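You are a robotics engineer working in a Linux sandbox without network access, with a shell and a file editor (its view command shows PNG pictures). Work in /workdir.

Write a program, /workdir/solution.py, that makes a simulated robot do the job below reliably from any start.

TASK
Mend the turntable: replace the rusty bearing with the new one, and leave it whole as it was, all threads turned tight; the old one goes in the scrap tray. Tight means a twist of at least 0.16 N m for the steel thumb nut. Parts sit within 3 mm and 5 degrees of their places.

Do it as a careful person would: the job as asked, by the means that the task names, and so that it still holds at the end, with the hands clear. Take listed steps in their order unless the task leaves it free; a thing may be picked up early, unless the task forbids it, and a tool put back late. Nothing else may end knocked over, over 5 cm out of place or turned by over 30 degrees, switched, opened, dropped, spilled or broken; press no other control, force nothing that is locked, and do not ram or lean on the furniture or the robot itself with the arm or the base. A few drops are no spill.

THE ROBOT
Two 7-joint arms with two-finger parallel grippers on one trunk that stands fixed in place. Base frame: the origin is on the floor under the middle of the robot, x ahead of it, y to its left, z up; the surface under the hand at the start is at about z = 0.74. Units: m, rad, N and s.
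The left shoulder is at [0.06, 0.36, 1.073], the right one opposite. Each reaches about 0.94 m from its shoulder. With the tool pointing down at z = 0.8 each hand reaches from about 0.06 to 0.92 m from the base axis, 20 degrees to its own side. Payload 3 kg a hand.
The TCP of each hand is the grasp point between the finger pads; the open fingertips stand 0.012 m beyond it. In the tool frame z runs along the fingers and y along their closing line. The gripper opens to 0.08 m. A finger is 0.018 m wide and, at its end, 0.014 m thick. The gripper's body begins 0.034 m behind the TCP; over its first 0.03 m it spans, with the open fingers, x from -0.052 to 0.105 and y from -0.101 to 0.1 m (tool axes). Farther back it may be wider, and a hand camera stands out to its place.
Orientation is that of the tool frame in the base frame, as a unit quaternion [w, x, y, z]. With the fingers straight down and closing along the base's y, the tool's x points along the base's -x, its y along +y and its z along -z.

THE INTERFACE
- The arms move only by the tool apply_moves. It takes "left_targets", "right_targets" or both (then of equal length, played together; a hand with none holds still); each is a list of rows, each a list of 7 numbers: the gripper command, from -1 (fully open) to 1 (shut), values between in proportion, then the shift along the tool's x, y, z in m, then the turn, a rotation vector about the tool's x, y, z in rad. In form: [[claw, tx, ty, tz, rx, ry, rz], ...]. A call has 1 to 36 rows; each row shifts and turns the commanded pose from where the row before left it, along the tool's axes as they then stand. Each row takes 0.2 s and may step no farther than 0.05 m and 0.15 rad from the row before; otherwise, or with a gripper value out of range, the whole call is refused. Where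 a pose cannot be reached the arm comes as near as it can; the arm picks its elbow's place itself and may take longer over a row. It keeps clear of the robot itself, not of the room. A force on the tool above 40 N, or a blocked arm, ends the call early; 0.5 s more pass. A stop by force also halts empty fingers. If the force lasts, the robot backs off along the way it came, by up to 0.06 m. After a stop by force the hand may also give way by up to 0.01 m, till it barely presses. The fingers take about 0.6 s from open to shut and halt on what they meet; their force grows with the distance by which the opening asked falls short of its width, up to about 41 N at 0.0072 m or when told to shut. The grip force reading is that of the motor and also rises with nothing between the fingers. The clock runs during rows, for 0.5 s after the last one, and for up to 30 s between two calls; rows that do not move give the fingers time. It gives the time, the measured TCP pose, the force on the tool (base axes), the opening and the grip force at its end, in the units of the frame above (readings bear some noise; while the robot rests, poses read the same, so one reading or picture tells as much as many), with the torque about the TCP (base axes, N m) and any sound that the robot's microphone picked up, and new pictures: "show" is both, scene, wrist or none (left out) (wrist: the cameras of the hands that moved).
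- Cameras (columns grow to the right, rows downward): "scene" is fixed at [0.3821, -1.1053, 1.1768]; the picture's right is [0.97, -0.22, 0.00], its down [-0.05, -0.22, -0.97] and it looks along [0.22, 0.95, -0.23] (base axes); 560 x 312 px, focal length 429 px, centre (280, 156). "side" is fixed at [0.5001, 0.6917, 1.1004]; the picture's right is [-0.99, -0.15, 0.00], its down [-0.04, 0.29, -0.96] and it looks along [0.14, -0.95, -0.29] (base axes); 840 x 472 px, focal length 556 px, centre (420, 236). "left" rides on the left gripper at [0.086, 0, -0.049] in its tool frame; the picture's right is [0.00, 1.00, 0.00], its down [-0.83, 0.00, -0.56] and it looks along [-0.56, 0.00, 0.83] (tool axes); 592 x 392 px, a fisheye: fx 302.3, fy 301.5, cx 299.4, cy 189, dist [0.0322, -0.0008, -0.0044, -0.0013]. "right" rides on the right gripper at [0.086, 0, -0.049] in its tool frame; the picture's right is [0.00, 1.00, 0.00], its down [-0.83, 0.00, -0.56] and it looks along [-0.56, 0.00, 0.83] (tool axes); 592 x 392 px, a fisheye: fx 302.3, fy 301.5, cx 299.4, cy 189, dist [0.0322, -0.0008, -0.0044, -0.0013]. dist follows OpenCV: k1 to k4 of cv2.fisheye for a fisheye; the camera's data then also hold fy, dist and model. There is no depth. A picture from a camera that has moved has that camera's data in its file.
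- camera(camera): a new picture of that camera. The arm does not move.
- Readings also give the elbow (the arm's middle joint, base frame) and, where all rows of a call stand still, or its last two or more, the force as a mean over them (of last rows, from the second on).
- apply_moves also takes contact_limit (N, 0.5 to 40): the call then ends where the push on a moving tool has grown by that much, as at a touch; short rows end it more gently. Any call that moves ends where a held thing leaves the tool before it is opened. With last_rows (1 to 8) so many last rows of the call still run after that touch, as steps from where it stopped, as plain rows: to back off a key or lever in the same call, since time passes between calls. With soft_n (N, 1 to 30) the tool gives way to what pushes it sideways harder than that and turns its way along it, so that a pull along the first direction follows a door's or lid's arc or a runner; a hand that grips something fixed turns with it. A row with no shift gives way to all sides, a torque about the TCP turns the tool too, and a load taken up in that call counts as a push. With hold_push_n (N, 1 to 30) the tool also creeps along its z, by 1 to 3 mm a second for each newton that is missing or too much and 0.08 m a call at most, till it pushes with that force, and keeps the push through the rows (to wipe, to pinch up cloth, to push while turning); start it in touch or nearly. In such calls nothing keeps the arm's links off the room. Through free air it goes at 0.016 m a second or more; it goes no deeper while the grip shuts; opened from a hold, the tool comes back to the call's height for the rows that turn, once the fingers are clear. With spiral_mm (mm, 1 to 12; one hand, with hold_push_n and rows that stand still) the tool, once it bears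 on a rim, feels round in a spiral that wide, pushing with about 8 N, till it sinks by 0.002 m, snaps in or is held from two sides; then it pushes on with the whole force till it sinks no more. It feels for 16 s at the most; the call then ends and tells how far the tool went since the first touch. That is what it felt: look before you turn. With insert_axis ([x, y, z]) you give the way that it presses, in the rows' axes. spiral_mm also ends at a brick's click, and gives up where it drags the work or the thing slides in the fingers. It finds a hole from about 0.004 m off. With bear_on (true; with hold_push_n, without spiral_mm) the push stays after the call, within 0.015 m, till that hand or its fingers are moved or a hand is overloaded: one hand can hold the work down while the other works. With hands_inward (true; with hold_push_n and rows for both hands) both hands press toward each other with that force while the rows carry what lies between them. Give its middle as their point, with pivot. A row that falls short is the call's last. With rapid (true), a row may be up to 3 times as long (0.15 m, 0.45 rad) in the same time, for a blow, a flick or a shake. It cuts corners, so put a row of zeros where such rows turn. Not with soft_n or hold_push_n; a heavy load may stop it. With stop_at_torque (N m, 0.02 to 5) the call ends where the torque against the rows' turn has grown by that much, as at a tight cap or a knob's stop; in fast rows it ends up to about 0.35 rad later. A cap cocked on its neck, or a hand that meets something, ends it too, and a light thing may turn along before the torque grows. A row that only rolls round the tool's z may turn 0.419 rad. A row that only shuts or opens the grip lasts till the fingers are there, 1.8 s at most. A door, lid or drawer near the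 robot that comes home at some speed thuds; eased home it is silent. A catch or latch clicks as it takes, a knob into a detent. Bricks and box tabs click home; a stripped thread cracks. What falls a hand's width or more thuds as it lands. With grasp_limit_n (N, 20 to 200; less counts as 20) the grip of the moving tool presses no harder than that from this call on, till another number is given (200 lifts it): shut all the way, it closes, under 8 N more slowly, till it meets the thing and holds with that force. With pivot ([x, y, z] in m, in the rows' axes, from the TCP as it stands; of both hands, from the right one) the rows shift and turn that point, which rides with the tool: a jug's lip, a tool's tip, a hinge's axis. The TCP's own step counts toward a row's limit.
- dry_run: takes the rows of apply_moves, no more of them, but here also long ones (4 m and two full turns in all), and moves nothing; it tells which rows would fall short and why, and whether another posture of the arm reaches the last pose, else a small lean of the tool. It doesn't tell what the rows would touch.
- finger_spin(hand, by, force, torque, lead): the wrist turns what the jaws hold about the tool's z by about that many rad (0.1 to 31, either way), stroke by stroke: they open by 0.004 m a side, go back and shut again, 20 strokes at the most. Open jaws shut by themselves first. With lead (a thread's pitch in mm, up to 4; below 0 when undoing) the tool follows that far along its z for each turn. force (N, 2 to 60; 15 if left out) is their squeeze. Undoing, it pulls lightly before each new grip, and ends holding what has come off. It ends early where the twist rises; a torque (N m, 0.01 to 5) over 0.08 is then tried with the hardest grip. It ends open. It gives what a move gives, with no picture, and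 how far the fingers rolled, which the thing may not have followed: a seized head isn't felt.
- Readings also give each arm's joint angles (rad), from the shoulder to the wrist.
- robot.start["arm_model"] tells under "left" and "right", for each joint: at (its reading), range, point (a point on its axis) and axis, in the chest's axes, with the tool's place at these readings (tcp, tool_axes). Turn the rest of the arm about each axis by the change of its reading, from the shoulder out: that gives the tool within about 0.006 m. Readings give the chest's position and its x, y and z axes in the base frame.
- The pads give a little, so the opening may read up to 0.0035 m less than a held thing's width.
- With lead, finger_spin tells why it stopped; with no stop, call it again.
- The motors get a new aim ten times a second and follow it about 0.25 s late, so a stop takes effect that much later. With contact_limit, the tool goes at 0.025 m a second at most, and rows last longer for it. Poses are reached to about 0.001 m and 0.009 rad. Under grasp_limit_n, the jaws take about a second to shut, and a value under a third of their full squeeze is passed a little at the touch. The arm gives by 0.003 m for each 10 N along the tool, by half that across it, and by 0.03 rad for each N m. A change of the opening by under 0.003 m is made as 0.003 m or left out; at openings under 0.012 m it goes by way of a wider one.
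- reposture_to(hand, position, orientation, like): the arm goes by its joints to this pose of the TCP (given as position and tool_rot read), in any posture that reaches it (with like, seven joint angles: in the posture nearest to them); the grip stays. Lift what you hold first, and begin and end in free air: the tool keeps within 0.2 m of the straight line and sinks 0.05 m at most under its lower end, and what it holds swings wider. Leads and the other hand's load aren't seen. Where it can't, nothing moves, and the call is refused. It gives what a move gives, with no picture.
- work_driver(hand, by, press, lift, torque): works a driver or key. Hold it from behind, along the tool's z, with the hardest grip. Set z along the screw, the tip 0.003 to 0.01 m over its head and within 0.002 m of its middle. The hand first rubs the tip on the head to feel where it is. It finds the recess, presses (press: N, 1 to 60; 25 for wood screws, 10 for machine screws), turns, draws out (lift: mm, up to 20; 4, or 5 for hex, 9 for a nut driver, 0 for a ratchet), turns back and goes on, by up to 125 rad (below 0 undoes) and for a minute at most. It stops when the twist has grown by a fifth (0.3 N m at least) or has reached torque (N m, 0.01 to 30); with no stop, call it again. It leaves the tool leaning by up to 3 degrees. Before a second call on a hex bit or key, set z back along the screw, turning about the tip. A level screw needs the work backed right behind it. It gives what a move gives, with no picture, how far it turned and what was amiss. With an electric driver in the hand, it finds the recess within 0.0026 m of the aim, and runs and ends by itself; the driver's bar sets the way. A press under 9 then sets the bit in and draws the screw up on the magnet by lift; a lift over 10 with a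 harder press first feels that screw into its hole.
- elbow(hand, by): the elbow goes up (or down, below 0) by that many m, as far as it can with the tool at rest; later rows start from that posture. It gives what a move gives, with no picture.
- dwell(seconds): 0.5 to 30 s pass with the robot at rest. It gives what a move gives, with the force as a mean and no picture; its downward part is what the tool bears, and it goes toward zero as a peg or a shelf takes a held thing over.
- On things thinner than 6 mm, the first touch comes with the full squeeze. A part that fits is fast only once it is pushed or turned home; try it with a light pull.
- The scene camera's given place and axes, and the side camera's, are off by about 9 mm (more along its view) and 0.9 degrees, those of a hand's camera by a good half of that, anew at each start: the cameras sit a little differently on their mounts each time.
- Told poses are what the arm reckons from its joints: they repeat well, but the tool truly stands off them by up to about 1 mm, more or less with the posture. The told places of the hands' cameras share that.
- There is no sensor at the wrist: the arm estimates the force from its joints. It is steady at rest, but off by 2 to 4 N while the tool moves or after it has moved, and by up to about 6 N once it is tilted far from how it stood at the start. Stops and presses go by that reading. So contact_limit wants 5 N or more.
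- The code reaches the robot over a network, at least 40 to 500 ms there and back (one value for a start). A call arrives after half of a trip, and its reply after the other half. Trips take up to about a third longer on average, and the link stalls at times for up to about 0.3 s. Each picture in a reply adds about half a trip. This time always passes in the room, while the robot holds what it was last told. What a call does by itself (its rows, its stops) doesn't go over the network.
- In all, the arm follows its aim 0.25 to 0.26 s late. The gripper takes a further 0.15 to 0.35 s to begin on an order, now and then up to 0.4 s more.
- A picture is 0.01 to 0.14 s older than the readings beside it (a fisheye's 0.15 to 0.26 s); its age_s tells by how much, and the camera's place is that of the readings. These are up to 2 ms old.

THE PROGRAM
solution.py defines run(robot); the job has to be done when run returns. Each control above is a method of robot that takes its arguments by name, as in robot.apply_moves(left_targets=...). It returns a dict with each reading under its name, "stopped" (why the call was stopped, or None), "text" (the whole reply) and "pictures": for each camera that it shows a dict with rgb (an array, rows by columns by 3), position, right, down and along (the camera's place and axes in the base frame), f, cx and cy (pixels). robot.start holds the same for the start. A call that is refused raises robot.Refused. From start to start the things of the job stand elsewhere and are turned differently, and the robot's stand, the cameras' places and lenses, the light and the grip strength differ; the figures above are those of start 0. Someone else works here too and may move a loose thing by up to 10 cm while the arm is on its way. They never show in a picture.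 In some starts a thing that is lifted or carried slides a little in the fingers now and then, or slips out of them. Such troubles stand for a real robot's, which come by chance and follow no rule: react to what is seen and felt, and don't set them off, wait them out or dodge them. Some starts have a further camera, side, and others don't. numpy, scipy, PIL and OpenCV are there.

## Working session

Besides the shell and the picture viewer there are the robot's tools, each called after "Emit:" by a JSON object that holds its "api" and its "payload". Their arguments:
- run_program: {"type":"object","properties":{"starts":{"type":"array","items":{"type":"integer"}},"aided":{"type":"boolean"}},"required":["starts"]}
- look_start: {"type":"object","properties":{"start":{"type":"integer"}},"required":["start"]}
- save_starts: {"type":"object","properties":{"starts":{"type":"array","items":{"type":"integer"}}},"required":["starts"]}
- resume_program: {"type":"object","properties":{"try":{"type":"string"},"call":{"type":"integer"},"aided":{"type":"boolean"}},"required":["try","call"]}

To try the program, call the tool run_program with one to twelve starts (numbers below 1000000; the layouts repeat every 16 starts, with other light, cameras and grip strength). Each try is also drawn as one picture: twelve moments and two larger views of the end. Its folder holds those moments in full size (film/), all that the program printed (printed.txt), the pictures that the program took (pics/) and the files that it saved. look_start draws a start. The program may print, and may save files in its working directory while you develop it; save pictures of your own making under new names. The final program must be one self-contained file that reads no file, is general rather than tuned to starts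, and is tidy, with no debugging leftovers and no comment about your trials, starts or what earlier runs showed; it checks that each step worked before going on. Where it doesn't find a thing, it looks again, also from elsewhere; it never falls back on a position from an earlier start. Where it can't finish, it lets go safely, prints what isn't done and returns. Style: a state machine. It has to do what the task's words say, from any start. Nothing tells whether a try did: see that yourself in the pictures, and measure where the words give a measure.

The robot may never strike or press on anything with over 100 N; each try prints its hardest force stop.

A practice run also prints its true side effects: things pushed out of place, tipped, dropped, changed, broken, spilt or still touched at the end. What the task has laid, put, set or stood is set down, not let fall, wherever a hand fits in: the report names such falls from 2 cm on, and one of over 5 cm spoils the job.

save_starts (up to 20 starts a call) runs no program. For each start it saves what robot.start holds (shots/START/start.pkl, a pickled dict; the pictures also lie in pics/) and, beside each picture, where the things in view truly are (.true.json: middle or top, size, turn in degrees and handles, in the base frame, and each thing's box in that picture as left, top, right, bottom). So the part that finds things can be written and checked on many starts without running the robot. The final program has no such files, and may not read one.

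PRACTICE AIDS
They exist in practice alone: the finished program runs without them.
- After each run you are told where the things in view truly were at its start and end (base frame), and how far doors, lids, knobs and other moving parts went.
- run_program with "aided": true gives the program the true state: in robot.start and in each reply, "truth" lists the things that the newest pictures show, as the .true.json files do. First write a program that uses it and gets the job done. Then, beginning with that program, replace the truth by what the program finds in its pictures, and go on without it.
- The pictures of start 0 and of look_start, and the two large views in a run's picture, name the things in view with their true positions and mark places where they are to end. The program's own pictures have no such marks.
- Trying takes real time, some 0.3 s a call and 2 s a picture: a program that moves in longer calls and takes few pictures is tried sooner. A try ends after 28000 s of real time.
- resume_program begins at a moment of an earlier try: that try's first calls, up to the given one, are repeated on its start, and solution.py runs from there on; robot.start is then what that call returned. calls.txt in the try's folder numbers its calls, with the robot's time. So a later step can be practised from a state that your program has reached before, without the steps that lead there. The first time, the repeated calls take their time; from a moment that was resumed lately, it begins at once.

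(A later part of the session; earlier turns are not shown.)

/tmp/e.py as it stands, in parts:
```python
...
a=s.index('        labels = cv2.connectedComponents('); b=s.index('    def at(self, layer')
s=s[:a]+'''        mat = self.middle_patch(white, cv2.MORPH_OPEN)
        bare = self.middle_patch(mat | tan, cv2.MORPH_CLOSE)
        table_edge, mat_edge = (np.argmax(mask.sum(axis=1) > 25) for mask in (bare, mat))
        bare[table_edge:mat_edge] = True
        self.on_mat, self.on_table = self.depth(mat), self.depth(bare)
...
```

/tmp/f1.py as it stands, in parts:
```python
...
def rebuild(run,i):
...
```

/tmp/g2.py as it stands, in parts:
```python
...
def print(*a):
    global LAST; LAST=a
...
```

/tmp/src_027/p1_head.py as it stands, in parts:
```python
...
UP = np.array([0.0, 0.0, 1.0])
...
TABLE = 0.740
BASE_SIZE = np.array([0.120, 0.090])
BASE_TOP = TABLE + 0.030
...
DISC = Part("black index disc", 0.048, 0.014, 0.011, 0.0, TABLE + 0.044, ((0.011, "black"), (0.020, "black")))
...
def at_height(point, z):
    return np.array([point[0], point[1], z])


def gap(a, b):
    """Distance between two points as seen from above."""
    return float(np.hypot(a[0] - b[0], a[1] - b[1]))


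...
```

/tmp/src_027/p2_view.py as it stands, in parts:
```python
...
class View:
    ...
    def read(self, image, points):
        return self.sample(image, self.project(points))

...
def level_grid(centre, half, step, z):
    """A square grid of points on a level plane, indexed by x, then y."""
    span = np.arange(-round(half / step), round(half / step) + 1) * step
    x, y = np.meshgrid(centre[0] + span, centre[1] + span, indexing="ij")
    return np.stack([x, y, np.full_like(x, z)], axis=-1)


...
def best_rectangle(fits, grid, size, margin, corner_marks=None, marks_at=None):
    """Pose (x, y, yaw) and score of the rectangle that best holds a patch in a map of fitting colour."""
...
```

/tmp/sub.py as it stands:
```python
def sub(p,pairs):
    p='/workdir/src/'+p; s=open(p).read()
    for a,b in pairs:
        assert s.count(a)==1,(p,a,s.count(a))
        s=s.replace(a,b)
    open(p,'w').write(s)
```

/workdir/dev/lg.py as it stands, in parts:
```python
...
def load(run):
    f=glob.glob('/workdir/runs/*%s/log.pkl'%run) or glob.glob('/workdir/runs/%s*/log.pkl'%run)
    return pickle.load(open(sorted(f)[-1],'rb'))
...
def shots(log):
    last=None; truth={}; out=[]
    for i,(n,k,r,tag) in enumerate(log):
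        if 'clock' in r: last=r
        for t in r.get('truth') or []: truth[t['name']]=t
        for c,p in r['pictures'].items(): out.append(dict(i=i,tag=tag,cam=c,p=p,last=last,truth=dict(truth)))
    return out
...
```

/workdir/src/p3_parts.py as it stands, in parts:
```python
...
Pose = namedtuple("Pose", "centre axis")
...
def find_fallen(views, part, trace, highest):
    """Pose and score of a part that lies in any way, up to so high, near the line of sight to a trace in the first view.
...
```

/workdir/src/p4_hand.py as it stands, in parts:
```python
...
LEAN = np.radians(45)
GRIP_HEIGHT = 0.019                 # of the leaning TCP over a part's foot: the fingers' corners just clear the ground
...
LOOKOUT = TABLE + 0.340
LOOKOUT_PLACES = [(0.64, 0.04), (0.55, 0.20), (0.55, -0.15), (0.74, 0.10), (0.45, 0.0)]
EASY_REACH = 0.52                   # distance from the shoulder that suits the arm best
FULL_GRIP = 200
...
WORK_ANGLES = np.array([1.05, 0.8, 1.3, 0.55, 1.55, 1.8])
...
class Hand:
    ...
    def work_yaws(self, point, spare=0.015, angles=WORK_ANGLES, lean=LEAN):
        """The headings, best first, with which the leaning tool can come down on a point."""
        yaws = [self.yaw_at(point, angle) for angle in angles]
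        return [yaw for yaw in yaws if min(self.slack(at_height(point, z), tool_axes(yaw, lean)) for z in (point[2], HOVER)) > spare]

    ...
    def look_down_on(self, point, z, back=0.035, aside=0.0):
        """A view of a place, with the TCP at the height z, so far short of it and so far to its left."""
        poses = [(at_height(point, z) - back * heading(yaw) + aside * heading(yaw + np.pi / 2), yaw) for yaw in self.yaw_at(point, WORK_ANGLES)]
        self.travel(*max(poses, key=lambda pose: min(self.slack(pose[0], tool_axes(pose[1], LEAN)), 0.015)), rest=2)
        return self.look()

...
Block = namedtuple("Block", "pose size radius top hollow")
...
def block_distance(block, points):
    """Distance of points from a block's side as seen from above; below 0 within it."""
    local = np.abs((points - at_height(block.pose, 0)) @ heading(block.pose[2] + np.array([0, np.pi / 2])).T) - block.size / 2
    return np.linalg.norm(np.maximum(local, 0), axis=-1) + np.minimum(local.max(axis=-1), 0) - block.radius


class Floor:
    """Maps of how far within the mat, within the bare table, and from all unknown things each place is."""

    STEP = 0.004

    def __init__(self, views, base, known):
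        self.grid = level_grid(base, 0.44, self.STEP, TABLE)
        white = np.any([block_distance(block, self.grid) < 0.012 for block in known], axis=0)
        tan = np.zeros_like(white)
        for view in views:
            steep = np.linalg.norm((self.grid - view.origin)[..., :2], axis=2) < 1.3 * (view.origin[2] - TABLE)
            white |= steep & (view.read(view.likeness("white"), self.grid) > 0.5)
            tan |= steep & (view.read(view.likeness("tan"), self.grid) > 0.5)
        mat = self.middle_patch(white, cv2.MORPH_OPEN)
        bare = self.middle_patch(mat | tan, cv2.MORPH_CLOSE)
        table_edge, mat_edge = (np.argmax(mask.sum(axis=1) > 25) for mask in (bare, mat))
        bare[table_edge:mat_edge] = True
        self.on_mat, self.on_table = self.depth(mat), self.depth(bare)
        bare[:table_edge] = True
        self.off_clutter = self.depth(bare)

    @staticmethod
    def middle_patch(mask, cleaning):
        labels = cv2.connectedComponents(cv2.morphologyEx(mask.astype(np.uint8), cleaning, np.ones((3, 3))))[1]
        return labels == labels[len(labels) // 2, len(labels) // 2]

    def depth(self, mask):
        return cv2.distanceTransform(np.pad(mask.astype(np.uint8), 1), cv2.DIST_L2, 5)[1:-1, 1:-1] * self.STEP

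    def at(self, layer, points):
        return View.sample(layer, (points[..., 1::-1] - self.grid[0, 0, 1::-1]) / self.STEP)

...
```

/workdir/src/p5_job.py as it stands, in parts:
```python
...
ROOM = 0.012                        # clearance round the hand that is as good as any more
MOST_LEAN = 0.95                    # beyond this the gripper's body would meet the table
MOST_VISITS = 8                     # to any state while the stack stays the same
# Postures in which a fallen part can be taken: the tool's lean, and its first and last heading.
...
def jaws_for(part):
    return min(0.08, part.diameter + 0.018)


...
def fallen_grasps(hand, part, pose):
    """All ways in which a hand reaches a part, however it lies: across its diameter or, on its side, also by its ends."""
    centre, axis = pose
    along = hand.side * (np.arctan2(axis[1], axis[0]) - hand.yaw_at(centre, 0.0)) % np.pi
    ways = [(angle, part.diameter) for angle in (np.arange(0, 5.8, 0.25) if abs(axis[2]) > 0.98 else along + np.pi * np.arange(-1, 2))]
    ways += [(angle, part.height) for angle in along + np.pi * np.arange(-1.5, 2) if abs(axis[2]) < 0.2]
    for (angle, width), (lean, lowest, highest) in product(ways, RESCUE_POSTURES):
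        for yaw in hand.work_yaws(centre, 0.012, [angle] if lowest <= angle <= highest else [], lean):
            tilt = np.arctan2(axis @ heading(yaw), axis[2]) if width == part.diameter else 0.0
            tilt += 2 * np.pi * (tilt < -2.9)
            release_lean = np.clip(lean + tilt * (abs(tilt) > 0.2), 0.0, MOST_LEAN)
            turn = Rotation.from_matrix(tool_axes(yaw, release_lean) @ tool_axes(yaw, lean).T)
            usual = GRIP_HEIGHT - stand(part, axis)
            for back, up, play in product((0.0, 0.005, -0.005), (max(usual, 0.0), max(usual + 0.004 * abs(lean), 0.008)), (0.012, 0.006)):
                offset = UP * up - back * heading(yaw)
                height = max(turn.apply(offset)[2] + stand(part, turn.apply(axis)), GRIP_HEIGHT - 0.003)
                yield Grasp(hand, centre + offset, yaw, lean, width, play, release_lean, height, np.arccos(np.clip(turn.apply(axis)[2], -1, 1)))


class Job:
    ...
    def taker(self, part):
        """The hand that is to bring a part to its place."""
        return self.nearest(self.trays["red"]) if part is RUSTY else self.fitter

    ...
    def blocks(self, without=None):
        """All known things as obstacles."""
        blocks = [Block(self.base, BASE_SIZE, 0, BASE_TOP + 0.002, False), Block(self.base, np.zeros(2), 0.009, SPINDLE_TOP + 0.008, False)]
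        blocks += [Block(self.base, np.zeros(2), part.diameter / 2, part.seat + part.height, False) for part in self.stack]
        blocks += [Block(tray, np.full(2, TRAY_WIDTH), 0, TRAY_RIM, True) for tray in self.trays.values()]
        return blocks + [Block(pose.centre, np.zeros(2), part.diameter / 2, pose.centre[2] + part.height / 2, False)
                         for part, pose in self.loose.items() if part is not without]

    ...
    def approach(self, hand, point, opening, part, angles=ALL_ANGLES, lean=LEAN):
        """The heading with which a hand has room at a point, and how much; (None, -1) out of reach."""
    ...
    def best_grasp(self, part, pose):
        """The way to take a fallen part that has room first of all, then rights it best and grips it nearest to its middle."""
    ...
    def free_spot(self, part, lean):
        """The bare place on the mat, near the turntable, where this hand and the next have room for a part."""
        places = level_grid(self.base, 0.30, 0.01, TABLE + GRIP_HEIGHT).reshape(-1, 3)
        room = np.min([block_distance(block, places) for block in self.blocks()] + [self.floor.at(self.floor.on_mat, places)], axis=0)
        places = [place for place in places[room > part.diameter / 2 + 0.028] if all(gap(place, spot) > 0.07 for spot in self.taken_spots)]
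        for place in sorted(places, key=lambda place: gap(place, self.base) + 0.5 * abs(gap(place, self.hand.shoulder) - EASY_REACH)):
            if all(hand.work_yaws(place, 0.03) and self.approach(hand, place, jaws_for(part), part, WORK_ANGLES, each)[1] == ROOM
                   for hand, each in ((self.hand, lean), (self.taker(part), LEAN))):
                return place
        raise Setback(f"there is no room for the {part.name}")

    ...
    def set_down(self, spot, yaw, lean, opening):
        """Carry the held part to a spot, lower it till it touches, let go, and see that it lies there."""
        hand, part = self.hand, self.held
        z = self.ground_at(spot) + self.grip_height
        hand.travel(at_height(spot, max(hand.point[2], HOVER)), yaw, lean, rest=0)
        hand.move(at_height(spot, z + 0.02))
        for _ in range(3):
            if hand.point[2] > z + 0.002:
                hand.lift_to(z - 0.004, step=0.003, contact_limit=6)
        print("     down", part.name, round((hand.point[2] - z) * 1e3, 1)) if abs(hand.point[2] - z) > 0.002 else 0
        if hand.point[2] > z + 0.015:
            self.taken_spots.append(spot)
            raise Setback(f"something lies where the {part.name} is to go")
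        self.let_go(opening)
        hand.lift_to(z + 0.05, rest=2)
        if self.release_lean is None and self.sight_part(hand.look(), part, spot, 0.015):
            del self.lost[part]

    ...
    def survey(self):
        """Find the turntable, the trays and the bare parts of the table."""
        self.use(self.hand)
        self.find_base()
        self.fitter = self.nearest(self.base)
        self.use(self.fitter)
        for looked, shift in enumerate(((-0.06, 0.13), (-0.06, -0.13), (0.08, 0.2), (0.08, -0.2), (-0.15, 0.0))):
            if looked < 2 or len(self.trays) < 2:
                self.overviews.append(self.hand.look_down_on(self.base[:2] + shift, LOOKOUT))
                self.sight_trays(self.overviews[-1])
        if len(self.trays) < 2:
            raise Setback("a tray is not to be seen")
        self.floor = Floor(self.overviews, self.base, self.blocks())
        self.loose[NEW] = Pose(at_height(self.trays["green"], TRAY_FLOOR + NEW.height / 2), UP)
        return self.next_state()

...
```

View /workdir/v/a.png

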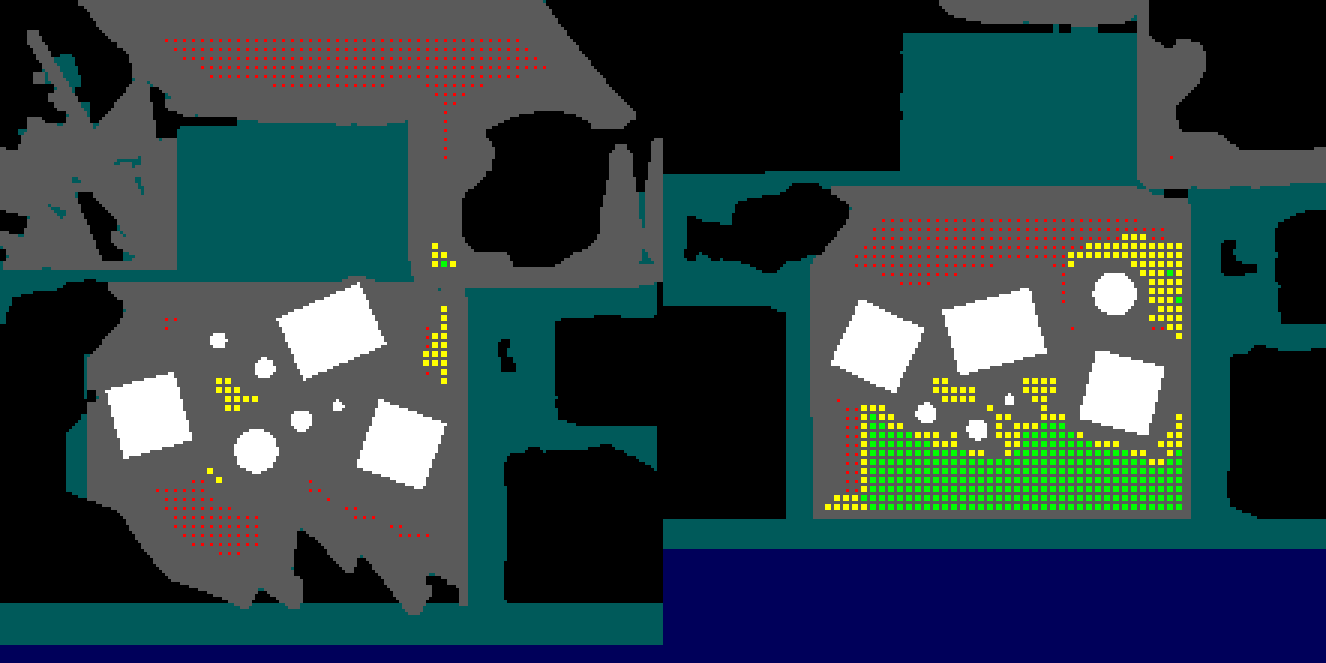

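```bash
cd /workdir; cat > /tmp/f2.py <<'E'
sys_argv=__import__('sys').argv; 
exec(open('/tmp/f1.py').read())
job,log=rebuild('033_start126',209)
print(job.hand.name, job.held.name, job.free_spot(job.held,LEAN))
for s in shots(log):
    if s['i'] and s['tag'].startswith('survey'): print(s['i'],s['cam'],s['tag'],np.array(s['p']['position']))
for i in range(190,212): print(i,log[i][3],log[i][2]['job']['base'], list(log[i][1])[:1])
E
python3 /tmp/f2.py; cat runs/033_start126/notes.txt | cut -c1-160 | head -30
```

```text
right brass sleeve [ 0.66 -0.07  0.76]
5 left survey/find_base/look_down_on [0.63 0.04 1.18]
10 right survey/use/calibrate/find_base/look_down_on [ 0.79 -0.02  1.18]
12 right survey/use/calibrate/look_down_on [ 0.79 -0.02  1.03]
14 right survey/use/calibrate [ 0.86 -0.07  1.  ]
16 right survey/use/calibrate [ 0.73 -0.09  1.04]
18 right survey/use/calibrate [0.73 0.04 1.  ]
21 right survey/look_down_on [0.72 0.12 1.18]
23 right survey/look_down_on [ 0.72 -0.14  1.18]
190 take_off/tops_stack/hover/travel/lift_to/move/play/play [ 0.79 -0.02  1.83] ['right_targets']
191 take_off/tops_stack/hover/travel/move/play/play [ 0.79 -0.02  1.83] ['right_targets']
192 take_off/tops_stack/hover [ 0.79 -0.02  1.83] ['camera']
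193 take_off/move/play/play [ 0.79 -0.02  1.83] ['right_targets']
194 take_off/close_on/ease_to/feel_to/lift_to/move/play/play [ 0.79 -0.02  1.83] ['right_targets']
195 take_off/close_on/shut_on/grip/play/play [ 0.79 -0.02  1.83] ['right_targets']
196 take_off/ease_to/feel_to/lift_to/move/play/play [ 0.79 -0.02  1.83] ['right_targets']
197 park/set_down/travel/move/play/play [ 0.79 -0.02  1.83] ['right_targets']
198 park/set_down/move/play/play [ 0.79 -0.02  1.83] ['right_targets']
199 park/set_down/lift_to/move/play/play [ 0.79 -0.02  1.83] ['right_targets']
200 park/set_down/let_go/grip/play/play [ 0.79 -0.02  1.83] ['right_targets']
201 park/set_down/lift_to/move/play/play [ 0.79 -0.02  1.83] ['right_targets']
202 park/set_down [ 0.79 -0.02  1.83] ['camera']
203 take_off/tops_stack/hover/travel/lift_to/move/play/play [ 0.79 -0.02  1.83] ['right_targets']
204 take_off/tops_stack/hover/travel/move/play/play [ 0.79 -0.02  1.83] ['right_targets']
205 take_off/tops_stack/hover [ 0.79 -0.02  1.83] ['camera']
206 take_off/move/play/play [ 0.79 -0.02  1.83] ['right_targets']
207 take_off/close_on/ease_to/feel_to/lift_to/move/play/play [ 0.79 -0.02  1.83] ['right_targets']
208 take_off/close_on/shut_on/grip/play/play [ 0.79 -0.02  1.83] ['right_targets']
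209 take_off/ease_to/feel_to/lift_to/move/play/play [ 0.79 -0.02  1.83] ['right_targets']
210 give_up/ease_to/feel_to/lift_to/move/play/play [ 0.79 -0.02  1.83] ['right_targets']
211 give_up/ease_to/lift_to/move/play/play [ 0.79 -0.02  1.83] ['right_targets']
       #29 t=55 take_off/ease_to/feel_to/lift_to/move/play/play ['heard: pop']
#126 t=296 Setback in 'park': induced drop of steel thumb nut at [ 0.732 -0.002  0.892]
#127 t=297 Looking for the steel thumb nut.
     fallen steel thumb nut [0.702 0.04  0.749] 178 0.7
        truly [0.703, 0.039, 0.747] 180
     grasp right [ 0.  0. 12.] [ 4.5   -0.4    0.029  0.012  0.95   0.018  1.816] 12.0
#149 t=346 Looking for the steel thumb nut.
     fallen steel thumb nut [ 0.66  -0.005  0.756] 89 0.48
        truly [0.661, -0.005, 0.755] 90
     grasp right [-2.  5.  4.] [1.795 0.    0.029 0.012 0.95  0.016 0.608] 4.2
#168 t=384 Looking for the steel thumb nut.
     fallen steel thumb nut [0.657 0.006 0.749] 2 0.66
        truly [0.658, 0.006, 0.747] 0
#209 t=453 Setback in 'park': there is no room for the brass sleeve
#209 t=453 Setback in 'park': there is no room for the brass sleeve
#209 t=453 Setback in 'park': there is no room for the brass sleeve
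#209 t=453 Setback in 'park': there is no room for the brass sleeve
#209 t=453 Setback in 'park': there is no room for the brass sleeve
#209 t=453 Setback in 'park': there is no room for the brass sleeve
#209 t=453 Setback in 'park': there is no room for the brass sleeve
#209 t=453 Setback in 'park': there is no room for the brass sleeve
#215 t=496 Not done: fit the new bearing, fit the black index disc, fit the brass sleeve, fit the white platter, fit the blue collar, fit the steel thumb nut, f
```

```bash
cd /workdir; cat > /tmp/f3.py <<'E'
import sys; A=sys.argv[1:]; sys.argv=sys.argv[:1]
exec(open('/tmp/f1.py').read())
ims=[]
for run in A:
    log=load(run); i=[k for k,l in enumerate(log) if l[3].startswith('take_off')][0]
    job,log=rebuild(run,i); F=job.floor
    im=np.dstack([F.on_mat>0,F.on_table>0,F.off_clutter>0]).astype(np.uint8)*110
    for b in job.blocks(): im[block_distance(b,F.grid)<0]=255
    im=np.ascontiguousarray(im[::-1,::-1]); cv2.putText(im,run[-3:],(3,215),0,0.5,(255,255,0),1); ims.append(im)
while len(ims)%6: ims.append(ims[0]*0)
cv2.imwrite('/workdir/v/a.png',np.vstack([np.hstack(ims[k:k+6]) for k in range(0,len(ims),6)])[:,:,::-1])
E
python3 /tmp/f3.py $(cd runs; ls -d 028* 033*)
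```

```text
(no output)
```

View /workdir/v/a.png

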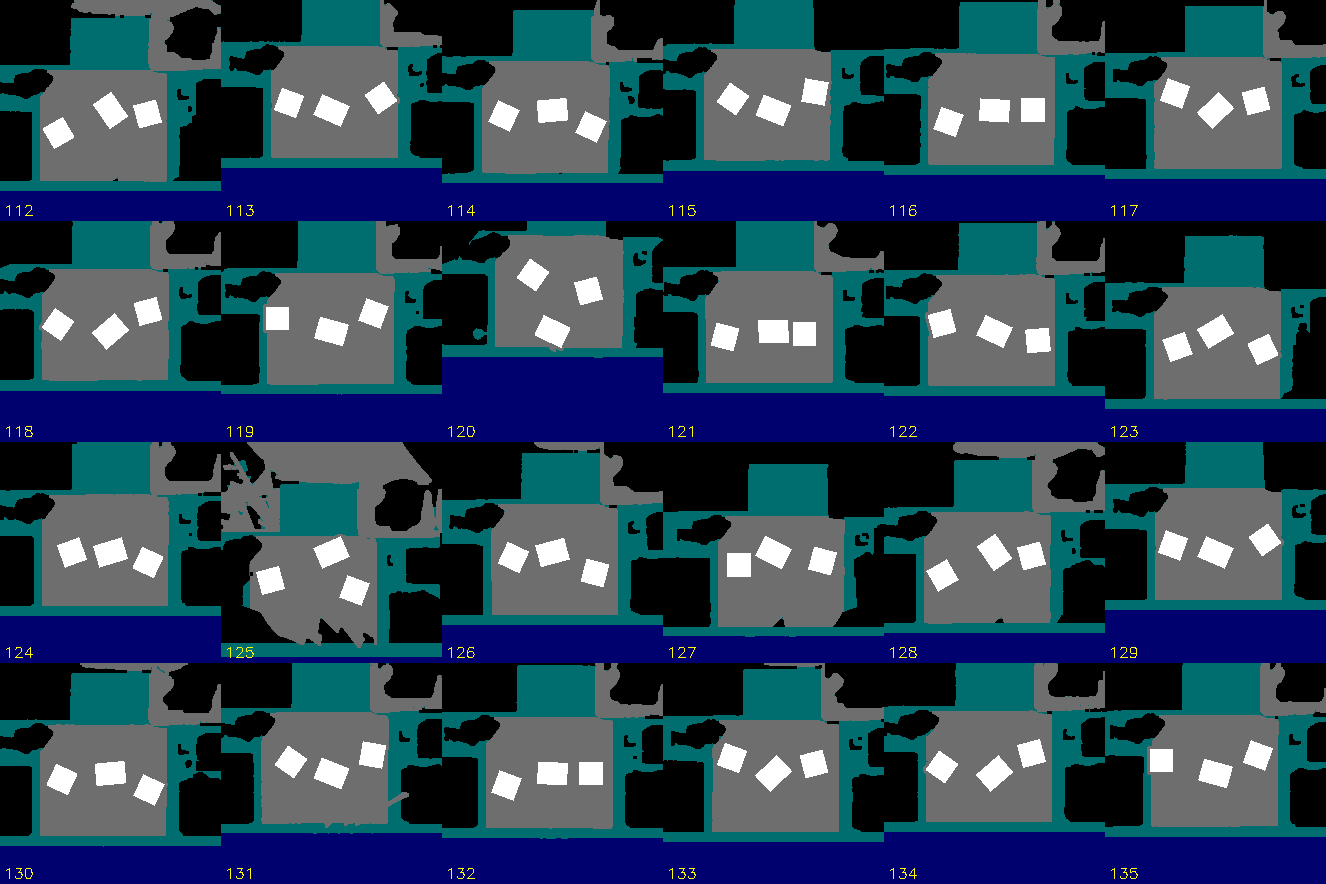

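```bash
cd /workdir; grep -v "held \|twist\|cap heard\|snap" runs/033_start127/notes.txt | cut -c1-150 | head -36; grep -v "held \|twist\|cap heard\|snap" runs/033_start128/notes.txt | cut -c1-150 | head -30; sed -n 1,8p runs/033_start132/notes.txt | cut -c1-150; python3 dev/lg.py 033_start127 0.85 3 288 290 292
```

```text
       #26 t=45 take_off/ease_to/feel_to/lift_to/move/play/play ['heard: pop']
#29 t=49 Setback in 'park': induced drop of red dust cap at [0.696 0.076 0.892]
     sits red dust cap 0.0
#32 t=52 Looking for the red dust cap.
     fallen red dust cap [ 0.748 -0.113  0.75 ] 166 0.28
        truly [0.522, -0.059, 0.748] 88
     fallen red dust cap [ 0.523 -0.059  0.751] 90 0.86
        truly [0.522, -0.059, 0.748] 88
     grasp left [ 4.  3. 11.] [ 1.273 -0.4    0.016  0.012  0.95   0.017  0.227] 0.0
#58 t=108 Looking for the red dust cap.
     fallen red dust cap [0.663 0.097 0.75 ] 179 0.89
        truly [0.663, 0.098, 0.748] 180
     grasp left [ 0.  0. 11.] [ 2.75  -0.4    0.016  0.012  0.95   0.016  1.783] 12.0
#77 t=150 Looking for the red dust cap.
     fallen red dust cap [0.658 0.101 0.749] 87 0.83
        truly [0.658, 0.101, 0.748] 88
     grasp left [ 0.  0. 11.] [ 0.524 -0.15   0.016  0.012  0.95   0.016  0.416] 5.1
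#96 t=187 Looking for the red dust cap.
     fallen red dust cap [0.656 0.095 0.749] 0 0.89
        truly [0.656, 0.095, 0.748] 0
     room new bearing left -2.2
     grasp left [ 0.  0. 13.] [ 1.    -0.15   0.032  0.012  0.     0.021  0.15 ] 10.8
#247 t=472 Looking for the new bearing.
     fallen new bearing [ 0.61  -0.095  0.747] 2 0.69
        truly [0.61, -0.095, 0.746] 0
       #281 t=524 fit/hover/travel/move/play/play ['heard: thud']
#283 t=526 Setback in 'fit': induced drop of black index disc at [0.687 0.02  0.892]
#284 t=528 Looking for the black index disc.
     fallen black index disc [ 0.679 -0.024  0.756] 24 0.65
        truly [0.679, -0.023, 0.756] 157
#292 t=538 Setback in 'rescue': no hand can get at the black index disc
#293 t=541 Looking for the black index disc.
     fallen black index disc [ 0.679 -0.023  0.757] 25 0.67
        truly [0.679, -0.023, 0.756] 157
#301 t=551 Setback in 'rescue': no hand can get at the black index disc
#302 t=556 Looking for the black index disc.
       #26 t=44 take_off/ease_to/feel_to/lift_to/move/play/play ['heard: pop']
       #27 t=46 park/set_down/travel/move/play/play ['heard: thud']
#29 t=48 Setback in 'park': induced drop of red dust cap at [0.64  0.057 0.892]
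#30 t=50 Looking for the red dust cap.
     fallen red dust cap [0.639 0.09  0.75 ] 91 0.84
        truly [0.638, 0.09, 0.748] 90
     grasp left [ 0.  0. 11.] [2.856 0.    0.016 0.012 0.    0.019 1.584] 12.0
     missed red dust cap 0.0
     missed red dust cap 0.0
#47 t=78 Setback in 'rescue': the fingers did not close on the red dust cap
#49 t=85 Looking for the red dust cap.
     fallen red dust cap [0.712 0.084 0.75 ] 89 0.83
        truly [0.711, 0.083, 0.748] 88
     grasp left [ 0.  0. 11.] [ 2.708 -0.15   0.016  0.012  0.     0.019  1.553] 12.0
#67 t=124 Looking for the red dust cap.
     fallen red dust cap [0.646 0.068 0.75 ] 92 0.86
        truly [0.645, 0.067, 0.748] 88
     grasp left [ 0.  0. 11.] [ 2.135 -0.15   0.016  0.012  0.95   0.016  0.51 ] 12.0
#86 t=162 Looking for the red dust cap.
     fallen red dust cap [0.635 0.046 0.75 ] 179 0.91
        truly [0.634, 0.046, 0.748] 180
     grasp left [ 0.  0. 11.] [ 2.75  -0.4    0.016  0.012  0.95   0.016  1.778] 12.0
#105 t=204 Looking for the red dust cap.
     fallen red dust cap [0.633 0.044 0.75 ] 87 0.83
        truly [0.632, 0.043, 0.748] 88
     grasp left [ 5.  0. 11.] [ 0.54  -0.15   0.016  0.012  0.95   0.02   0.424] 2.4
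#124 t=240 Looking for the red dust cap.
     fallen red dust cap [0.631 0.046 0.75 ] 0 0.91
        truly [0.63, 0.045, 0.748] 0
     room new bearing left 4.2
       #26 t=42 take_off/ease_to/feel_to/lift_to/move/play/play ['heard: pop']
     seen red dust cap 0.4
#32 t=50 Looking for the red dust cap.
     fallen red dust cap [0.675 0.091 0.749] 1 0.91
        truly [0.678, 0.092, 0.748] 0
     room new bearing left 4.2
     held new bearing [-0.4  0.   1. ] 0.67
     held black index disc [ 0.3 -0.3  0.2] 0.45
```

View /workdir/v/a.png

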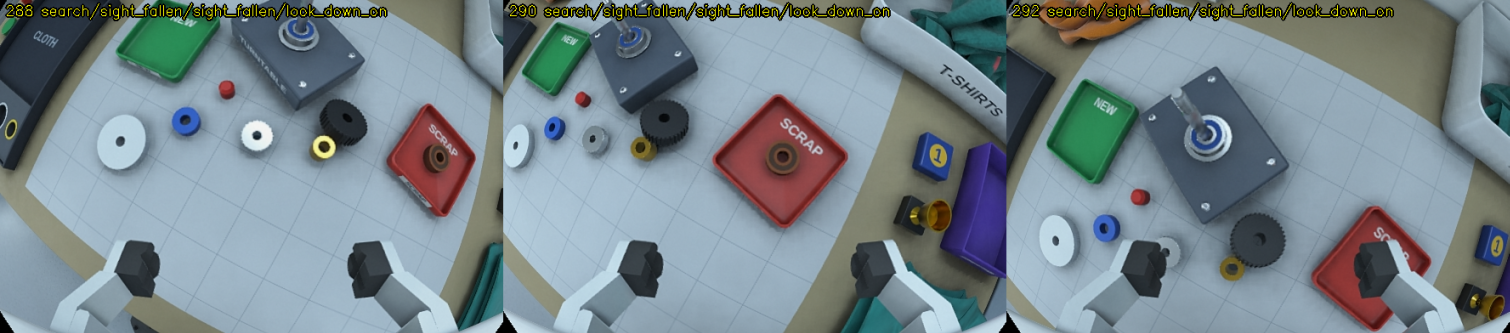

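```bash
cd /workdir; cp -r src /tmp/src_033; python3 - <<'E'
exec(open('/tmp/sub.py').read())
sub('p1_head.py',[("""BASE_SIZE = np""","""MAT_SIZE = np.array([0.440, 0.500])
BASE_SIZE = np""")])
sub('p4_hand.py',[('''    """Maps of how far within the mat, within the bare table, and from all unknown things each place is."""
''','''    """Maps of how far within the bare table, and how far from all unknown things, each place is."""
'''),
("""        mat = self.middle_patch(white, cv2.MORPH_OPEN)
        bare = self.middle_patch(mat | tan, cv2.MORPH_CLOSE)
        table_edge, mat_edge = (np.argmax(mask.sum(axis=1) > 25) for mask in (bare, mat))
        bare[table_edge:mat_edge] = True
        self.on_mat, self.on_table = self.depth(mat), self.depth(bare)
        bare[:table_edge] = True
        self.off_clutter = self.depth(bare)

    @staticmethod
    def middle_patch(mask, cleaning):
        labels = cv2.connectedComponents(cv2.morphologyEx(mask.astype(np.uint8), cleaning, np.ones((3, 3))))[1]
        return labels == labels[len(labels) // 2, len(labels) // 2]
""","""        self.mat = Block(best_rectangle(white.astype(np.float32) - tan, self.grid, MAT_SIZE, 0.02)[0], MAT_SIZE, 0, TABLE, False)
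        mat = block_distance(self.mat, self.grid) < 0.008
        patches = cv2.connectedComponents(cv2.morphologyEx((white & mat | tan).astype(np.uint8), cv2.MORPH_CLOSE, np.ones((4, 4))))[1]
        bare = patches == patches[len(patches) // 2, len(patches) // 2]
        in_front = self.grid[..., 0] < self.grid[mat][:, 0].min() + 0.016
        self.on_table, self.off_clutter = self.depth(bare), self.depth(bare | in_front)
""")])
sub('p5_job.py',[
("MOST_VISITS = 8                     #","MOST_VISITS = 12                    #"),
("""    ways = [(angle, part.diameter) for angle in (np.arange(0, 5.8, 0.25) if abs(axis[2]) > 0.98 else along + np.pi * np.arange(-1, 2))]
""","""    skew = min(0.2 * part.diameter / part.height, 0.45)
    ways = [(angle, part.diameter) for angle in along + np.pi * np.arange(-12, 24) / 12 if np.hypot(*axis[:2]) * abs(np.sin(angle - along)) < skew]
"""),
("""        places = level_grid(self.base, 0.30, 0.01, TABLE + GRIP_HEIGHT).reshape(-1, 3)
        room = np.min([block_distance(block, places) for block in self.blocks()] + [self.floor.at(self.floor.on_mat, places)], axis=0)
        places = [place for place in places[room > part.diameter / 2 + 0.028] if all(gap(place, spot) > 0.07 for spot in self.taken_spots)]
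        for place in sorted(places, key=lambda place: gap(place, self.base) + 0.5 * abs(gap(place, self.hand.shoulder) - EASY_REACH)):
            if all(hand.work_yaws(place, 0.03) and self.approach(hand, place, jaws_for(part), part, WORK_ANGLES, each)[1] == ROOM
                   for hand, each in ((self.hand, lean), (self.taker(part), LEAN))):
                return place
""","""        grid = level_grid(self.base, 0.36, 0.01, TABLE + GRIP_HEIGHT).reshape(-1, 3)
        free = np.min([block_distance(block, grid) for block in self.blocks()] + [np.linalg.norm(grid - spot, axis=1) - 0.03 for spot in self.taken_spots]
                      + [-block_distance(self.floor.mat, grid), self.floor.at(self.floor.on_table, grid)], axis=0) - part.diameter / 2
        for margin, room, spare in ((0.028, ROOM, 0.03), (0.018, 0.006, 0.02), (0.010, 0.002, 0.015)):
            for place in sorted(grid[free > margin], key=lambda place: gap(place, self.base) + 0.5 * abs(gap(place, self.hand.shoulder) - EASY_REACH)):
                if all(hand.work_yaws(place, spare) and self.approach(hand, place, jaws_for(part), part, WORK_ANGLES, each)[1] >= room
                       for hand, each in ((self.hand, lean), (self.taker(part), LEAN))):
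                    return place
"""),
('''where this hand and the next have room for a part."""''','''where this hand and the next have room for a part: ample room, if it can be had."""'''),
("""                self.taken_spots.append(spot)""" if 0 else """            self.taken_spots.append(spot)""","""            self.taken_spots.append(at_height(spot, TABLE + GRIP_HEIGHT))"""),
("""        for looked, shift in enumerate(((-0.06, 0.13), (-0.06, -0.13), (0.08, 0.2), (0.08, -0.2), (-0.15, 0.0))):
            if looked < 2 or len(self.trays) < 2:
                self.overviews.append(self.hand.look_down_on(self.base[:2] + shift, LOOKOUT))
""","""        x, y = self.base[:2]
        for looked, place in enumerate(((x, y + 0.13), (NEAR, y + 0.13), (NEAR, y - 0.13), (x, y - 0.13), (x + 0.1, y - 0.2), (x + 0.1, y + 0.2))):
            if looked < 4 or len(self.trays) < 2:
                self.overviews.append(self.hand.look_down_on(place, LOOKOUT))
"""),
])
sub('p4_hand.py',[("""LOOKOUT_PLACES = [(0.64, 0.04), (0.55, 0.20), (0.55, -0.15), (0.74, 0.10), (0.45, 0.0)]
""","""NEAR = 0.48                         # x of the lookouts that show the table's front edge
LOOKOUT_PLACES = [(0.64, 0.04), (0.55, 0.20), (0.55, -0.15), (0.74, 0.10), (NEAR, 0.0)]
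""")])
E
sed -i 's/F.on_mat>0/block_distance(F.mat,F.grid)<0/' /tmp/f3.py; python3 /tmp/f3.py $(cd runs; ls -d 028* 033*)
cat > /tmp/f4.py <<'E'
exec(open('/tmp/f1.py').read())
job,log=rebuild('033_start127',293); t=time.time()
pose=Pose(np.array([0.679,-0.024,0.756]),UP)
S={s['i']:s for s in shots(log)}; j=log[292][2]['job']; V=[sv(S[i],j['mount']['left']) for i in (292,290,288)]
pose,sc=find_fallen(V,DISC,pose.centre,0.772); print(pose,sc); t=time.time()
job.best_grasp(DISC,pose); print(time.time()-t)
for run,i in (('033_start125',167),('033_start126',209)):
    job,log=rebuild(run,i); t=time.time(); print(job.free_spot(job.held,LEAN),time.time()-t)
E
python3 /tmp/f4.py
```

```text
Pose(centre=array([ 0.68, -0.02,  0.76]), axis=array([ 0.4 , -0.09,  0.91])) 0.6532823944263992
     grasp left [0. 0. 3.] [1.11 0.   0.05 0.01 0.31 0.02 0.29] 4.5
1.9574337005615234
[ 0.73 -0.18  0.76] 1.0905389785766602
[ 0.66 -0.07  0.76] 0.0938866138458252
```

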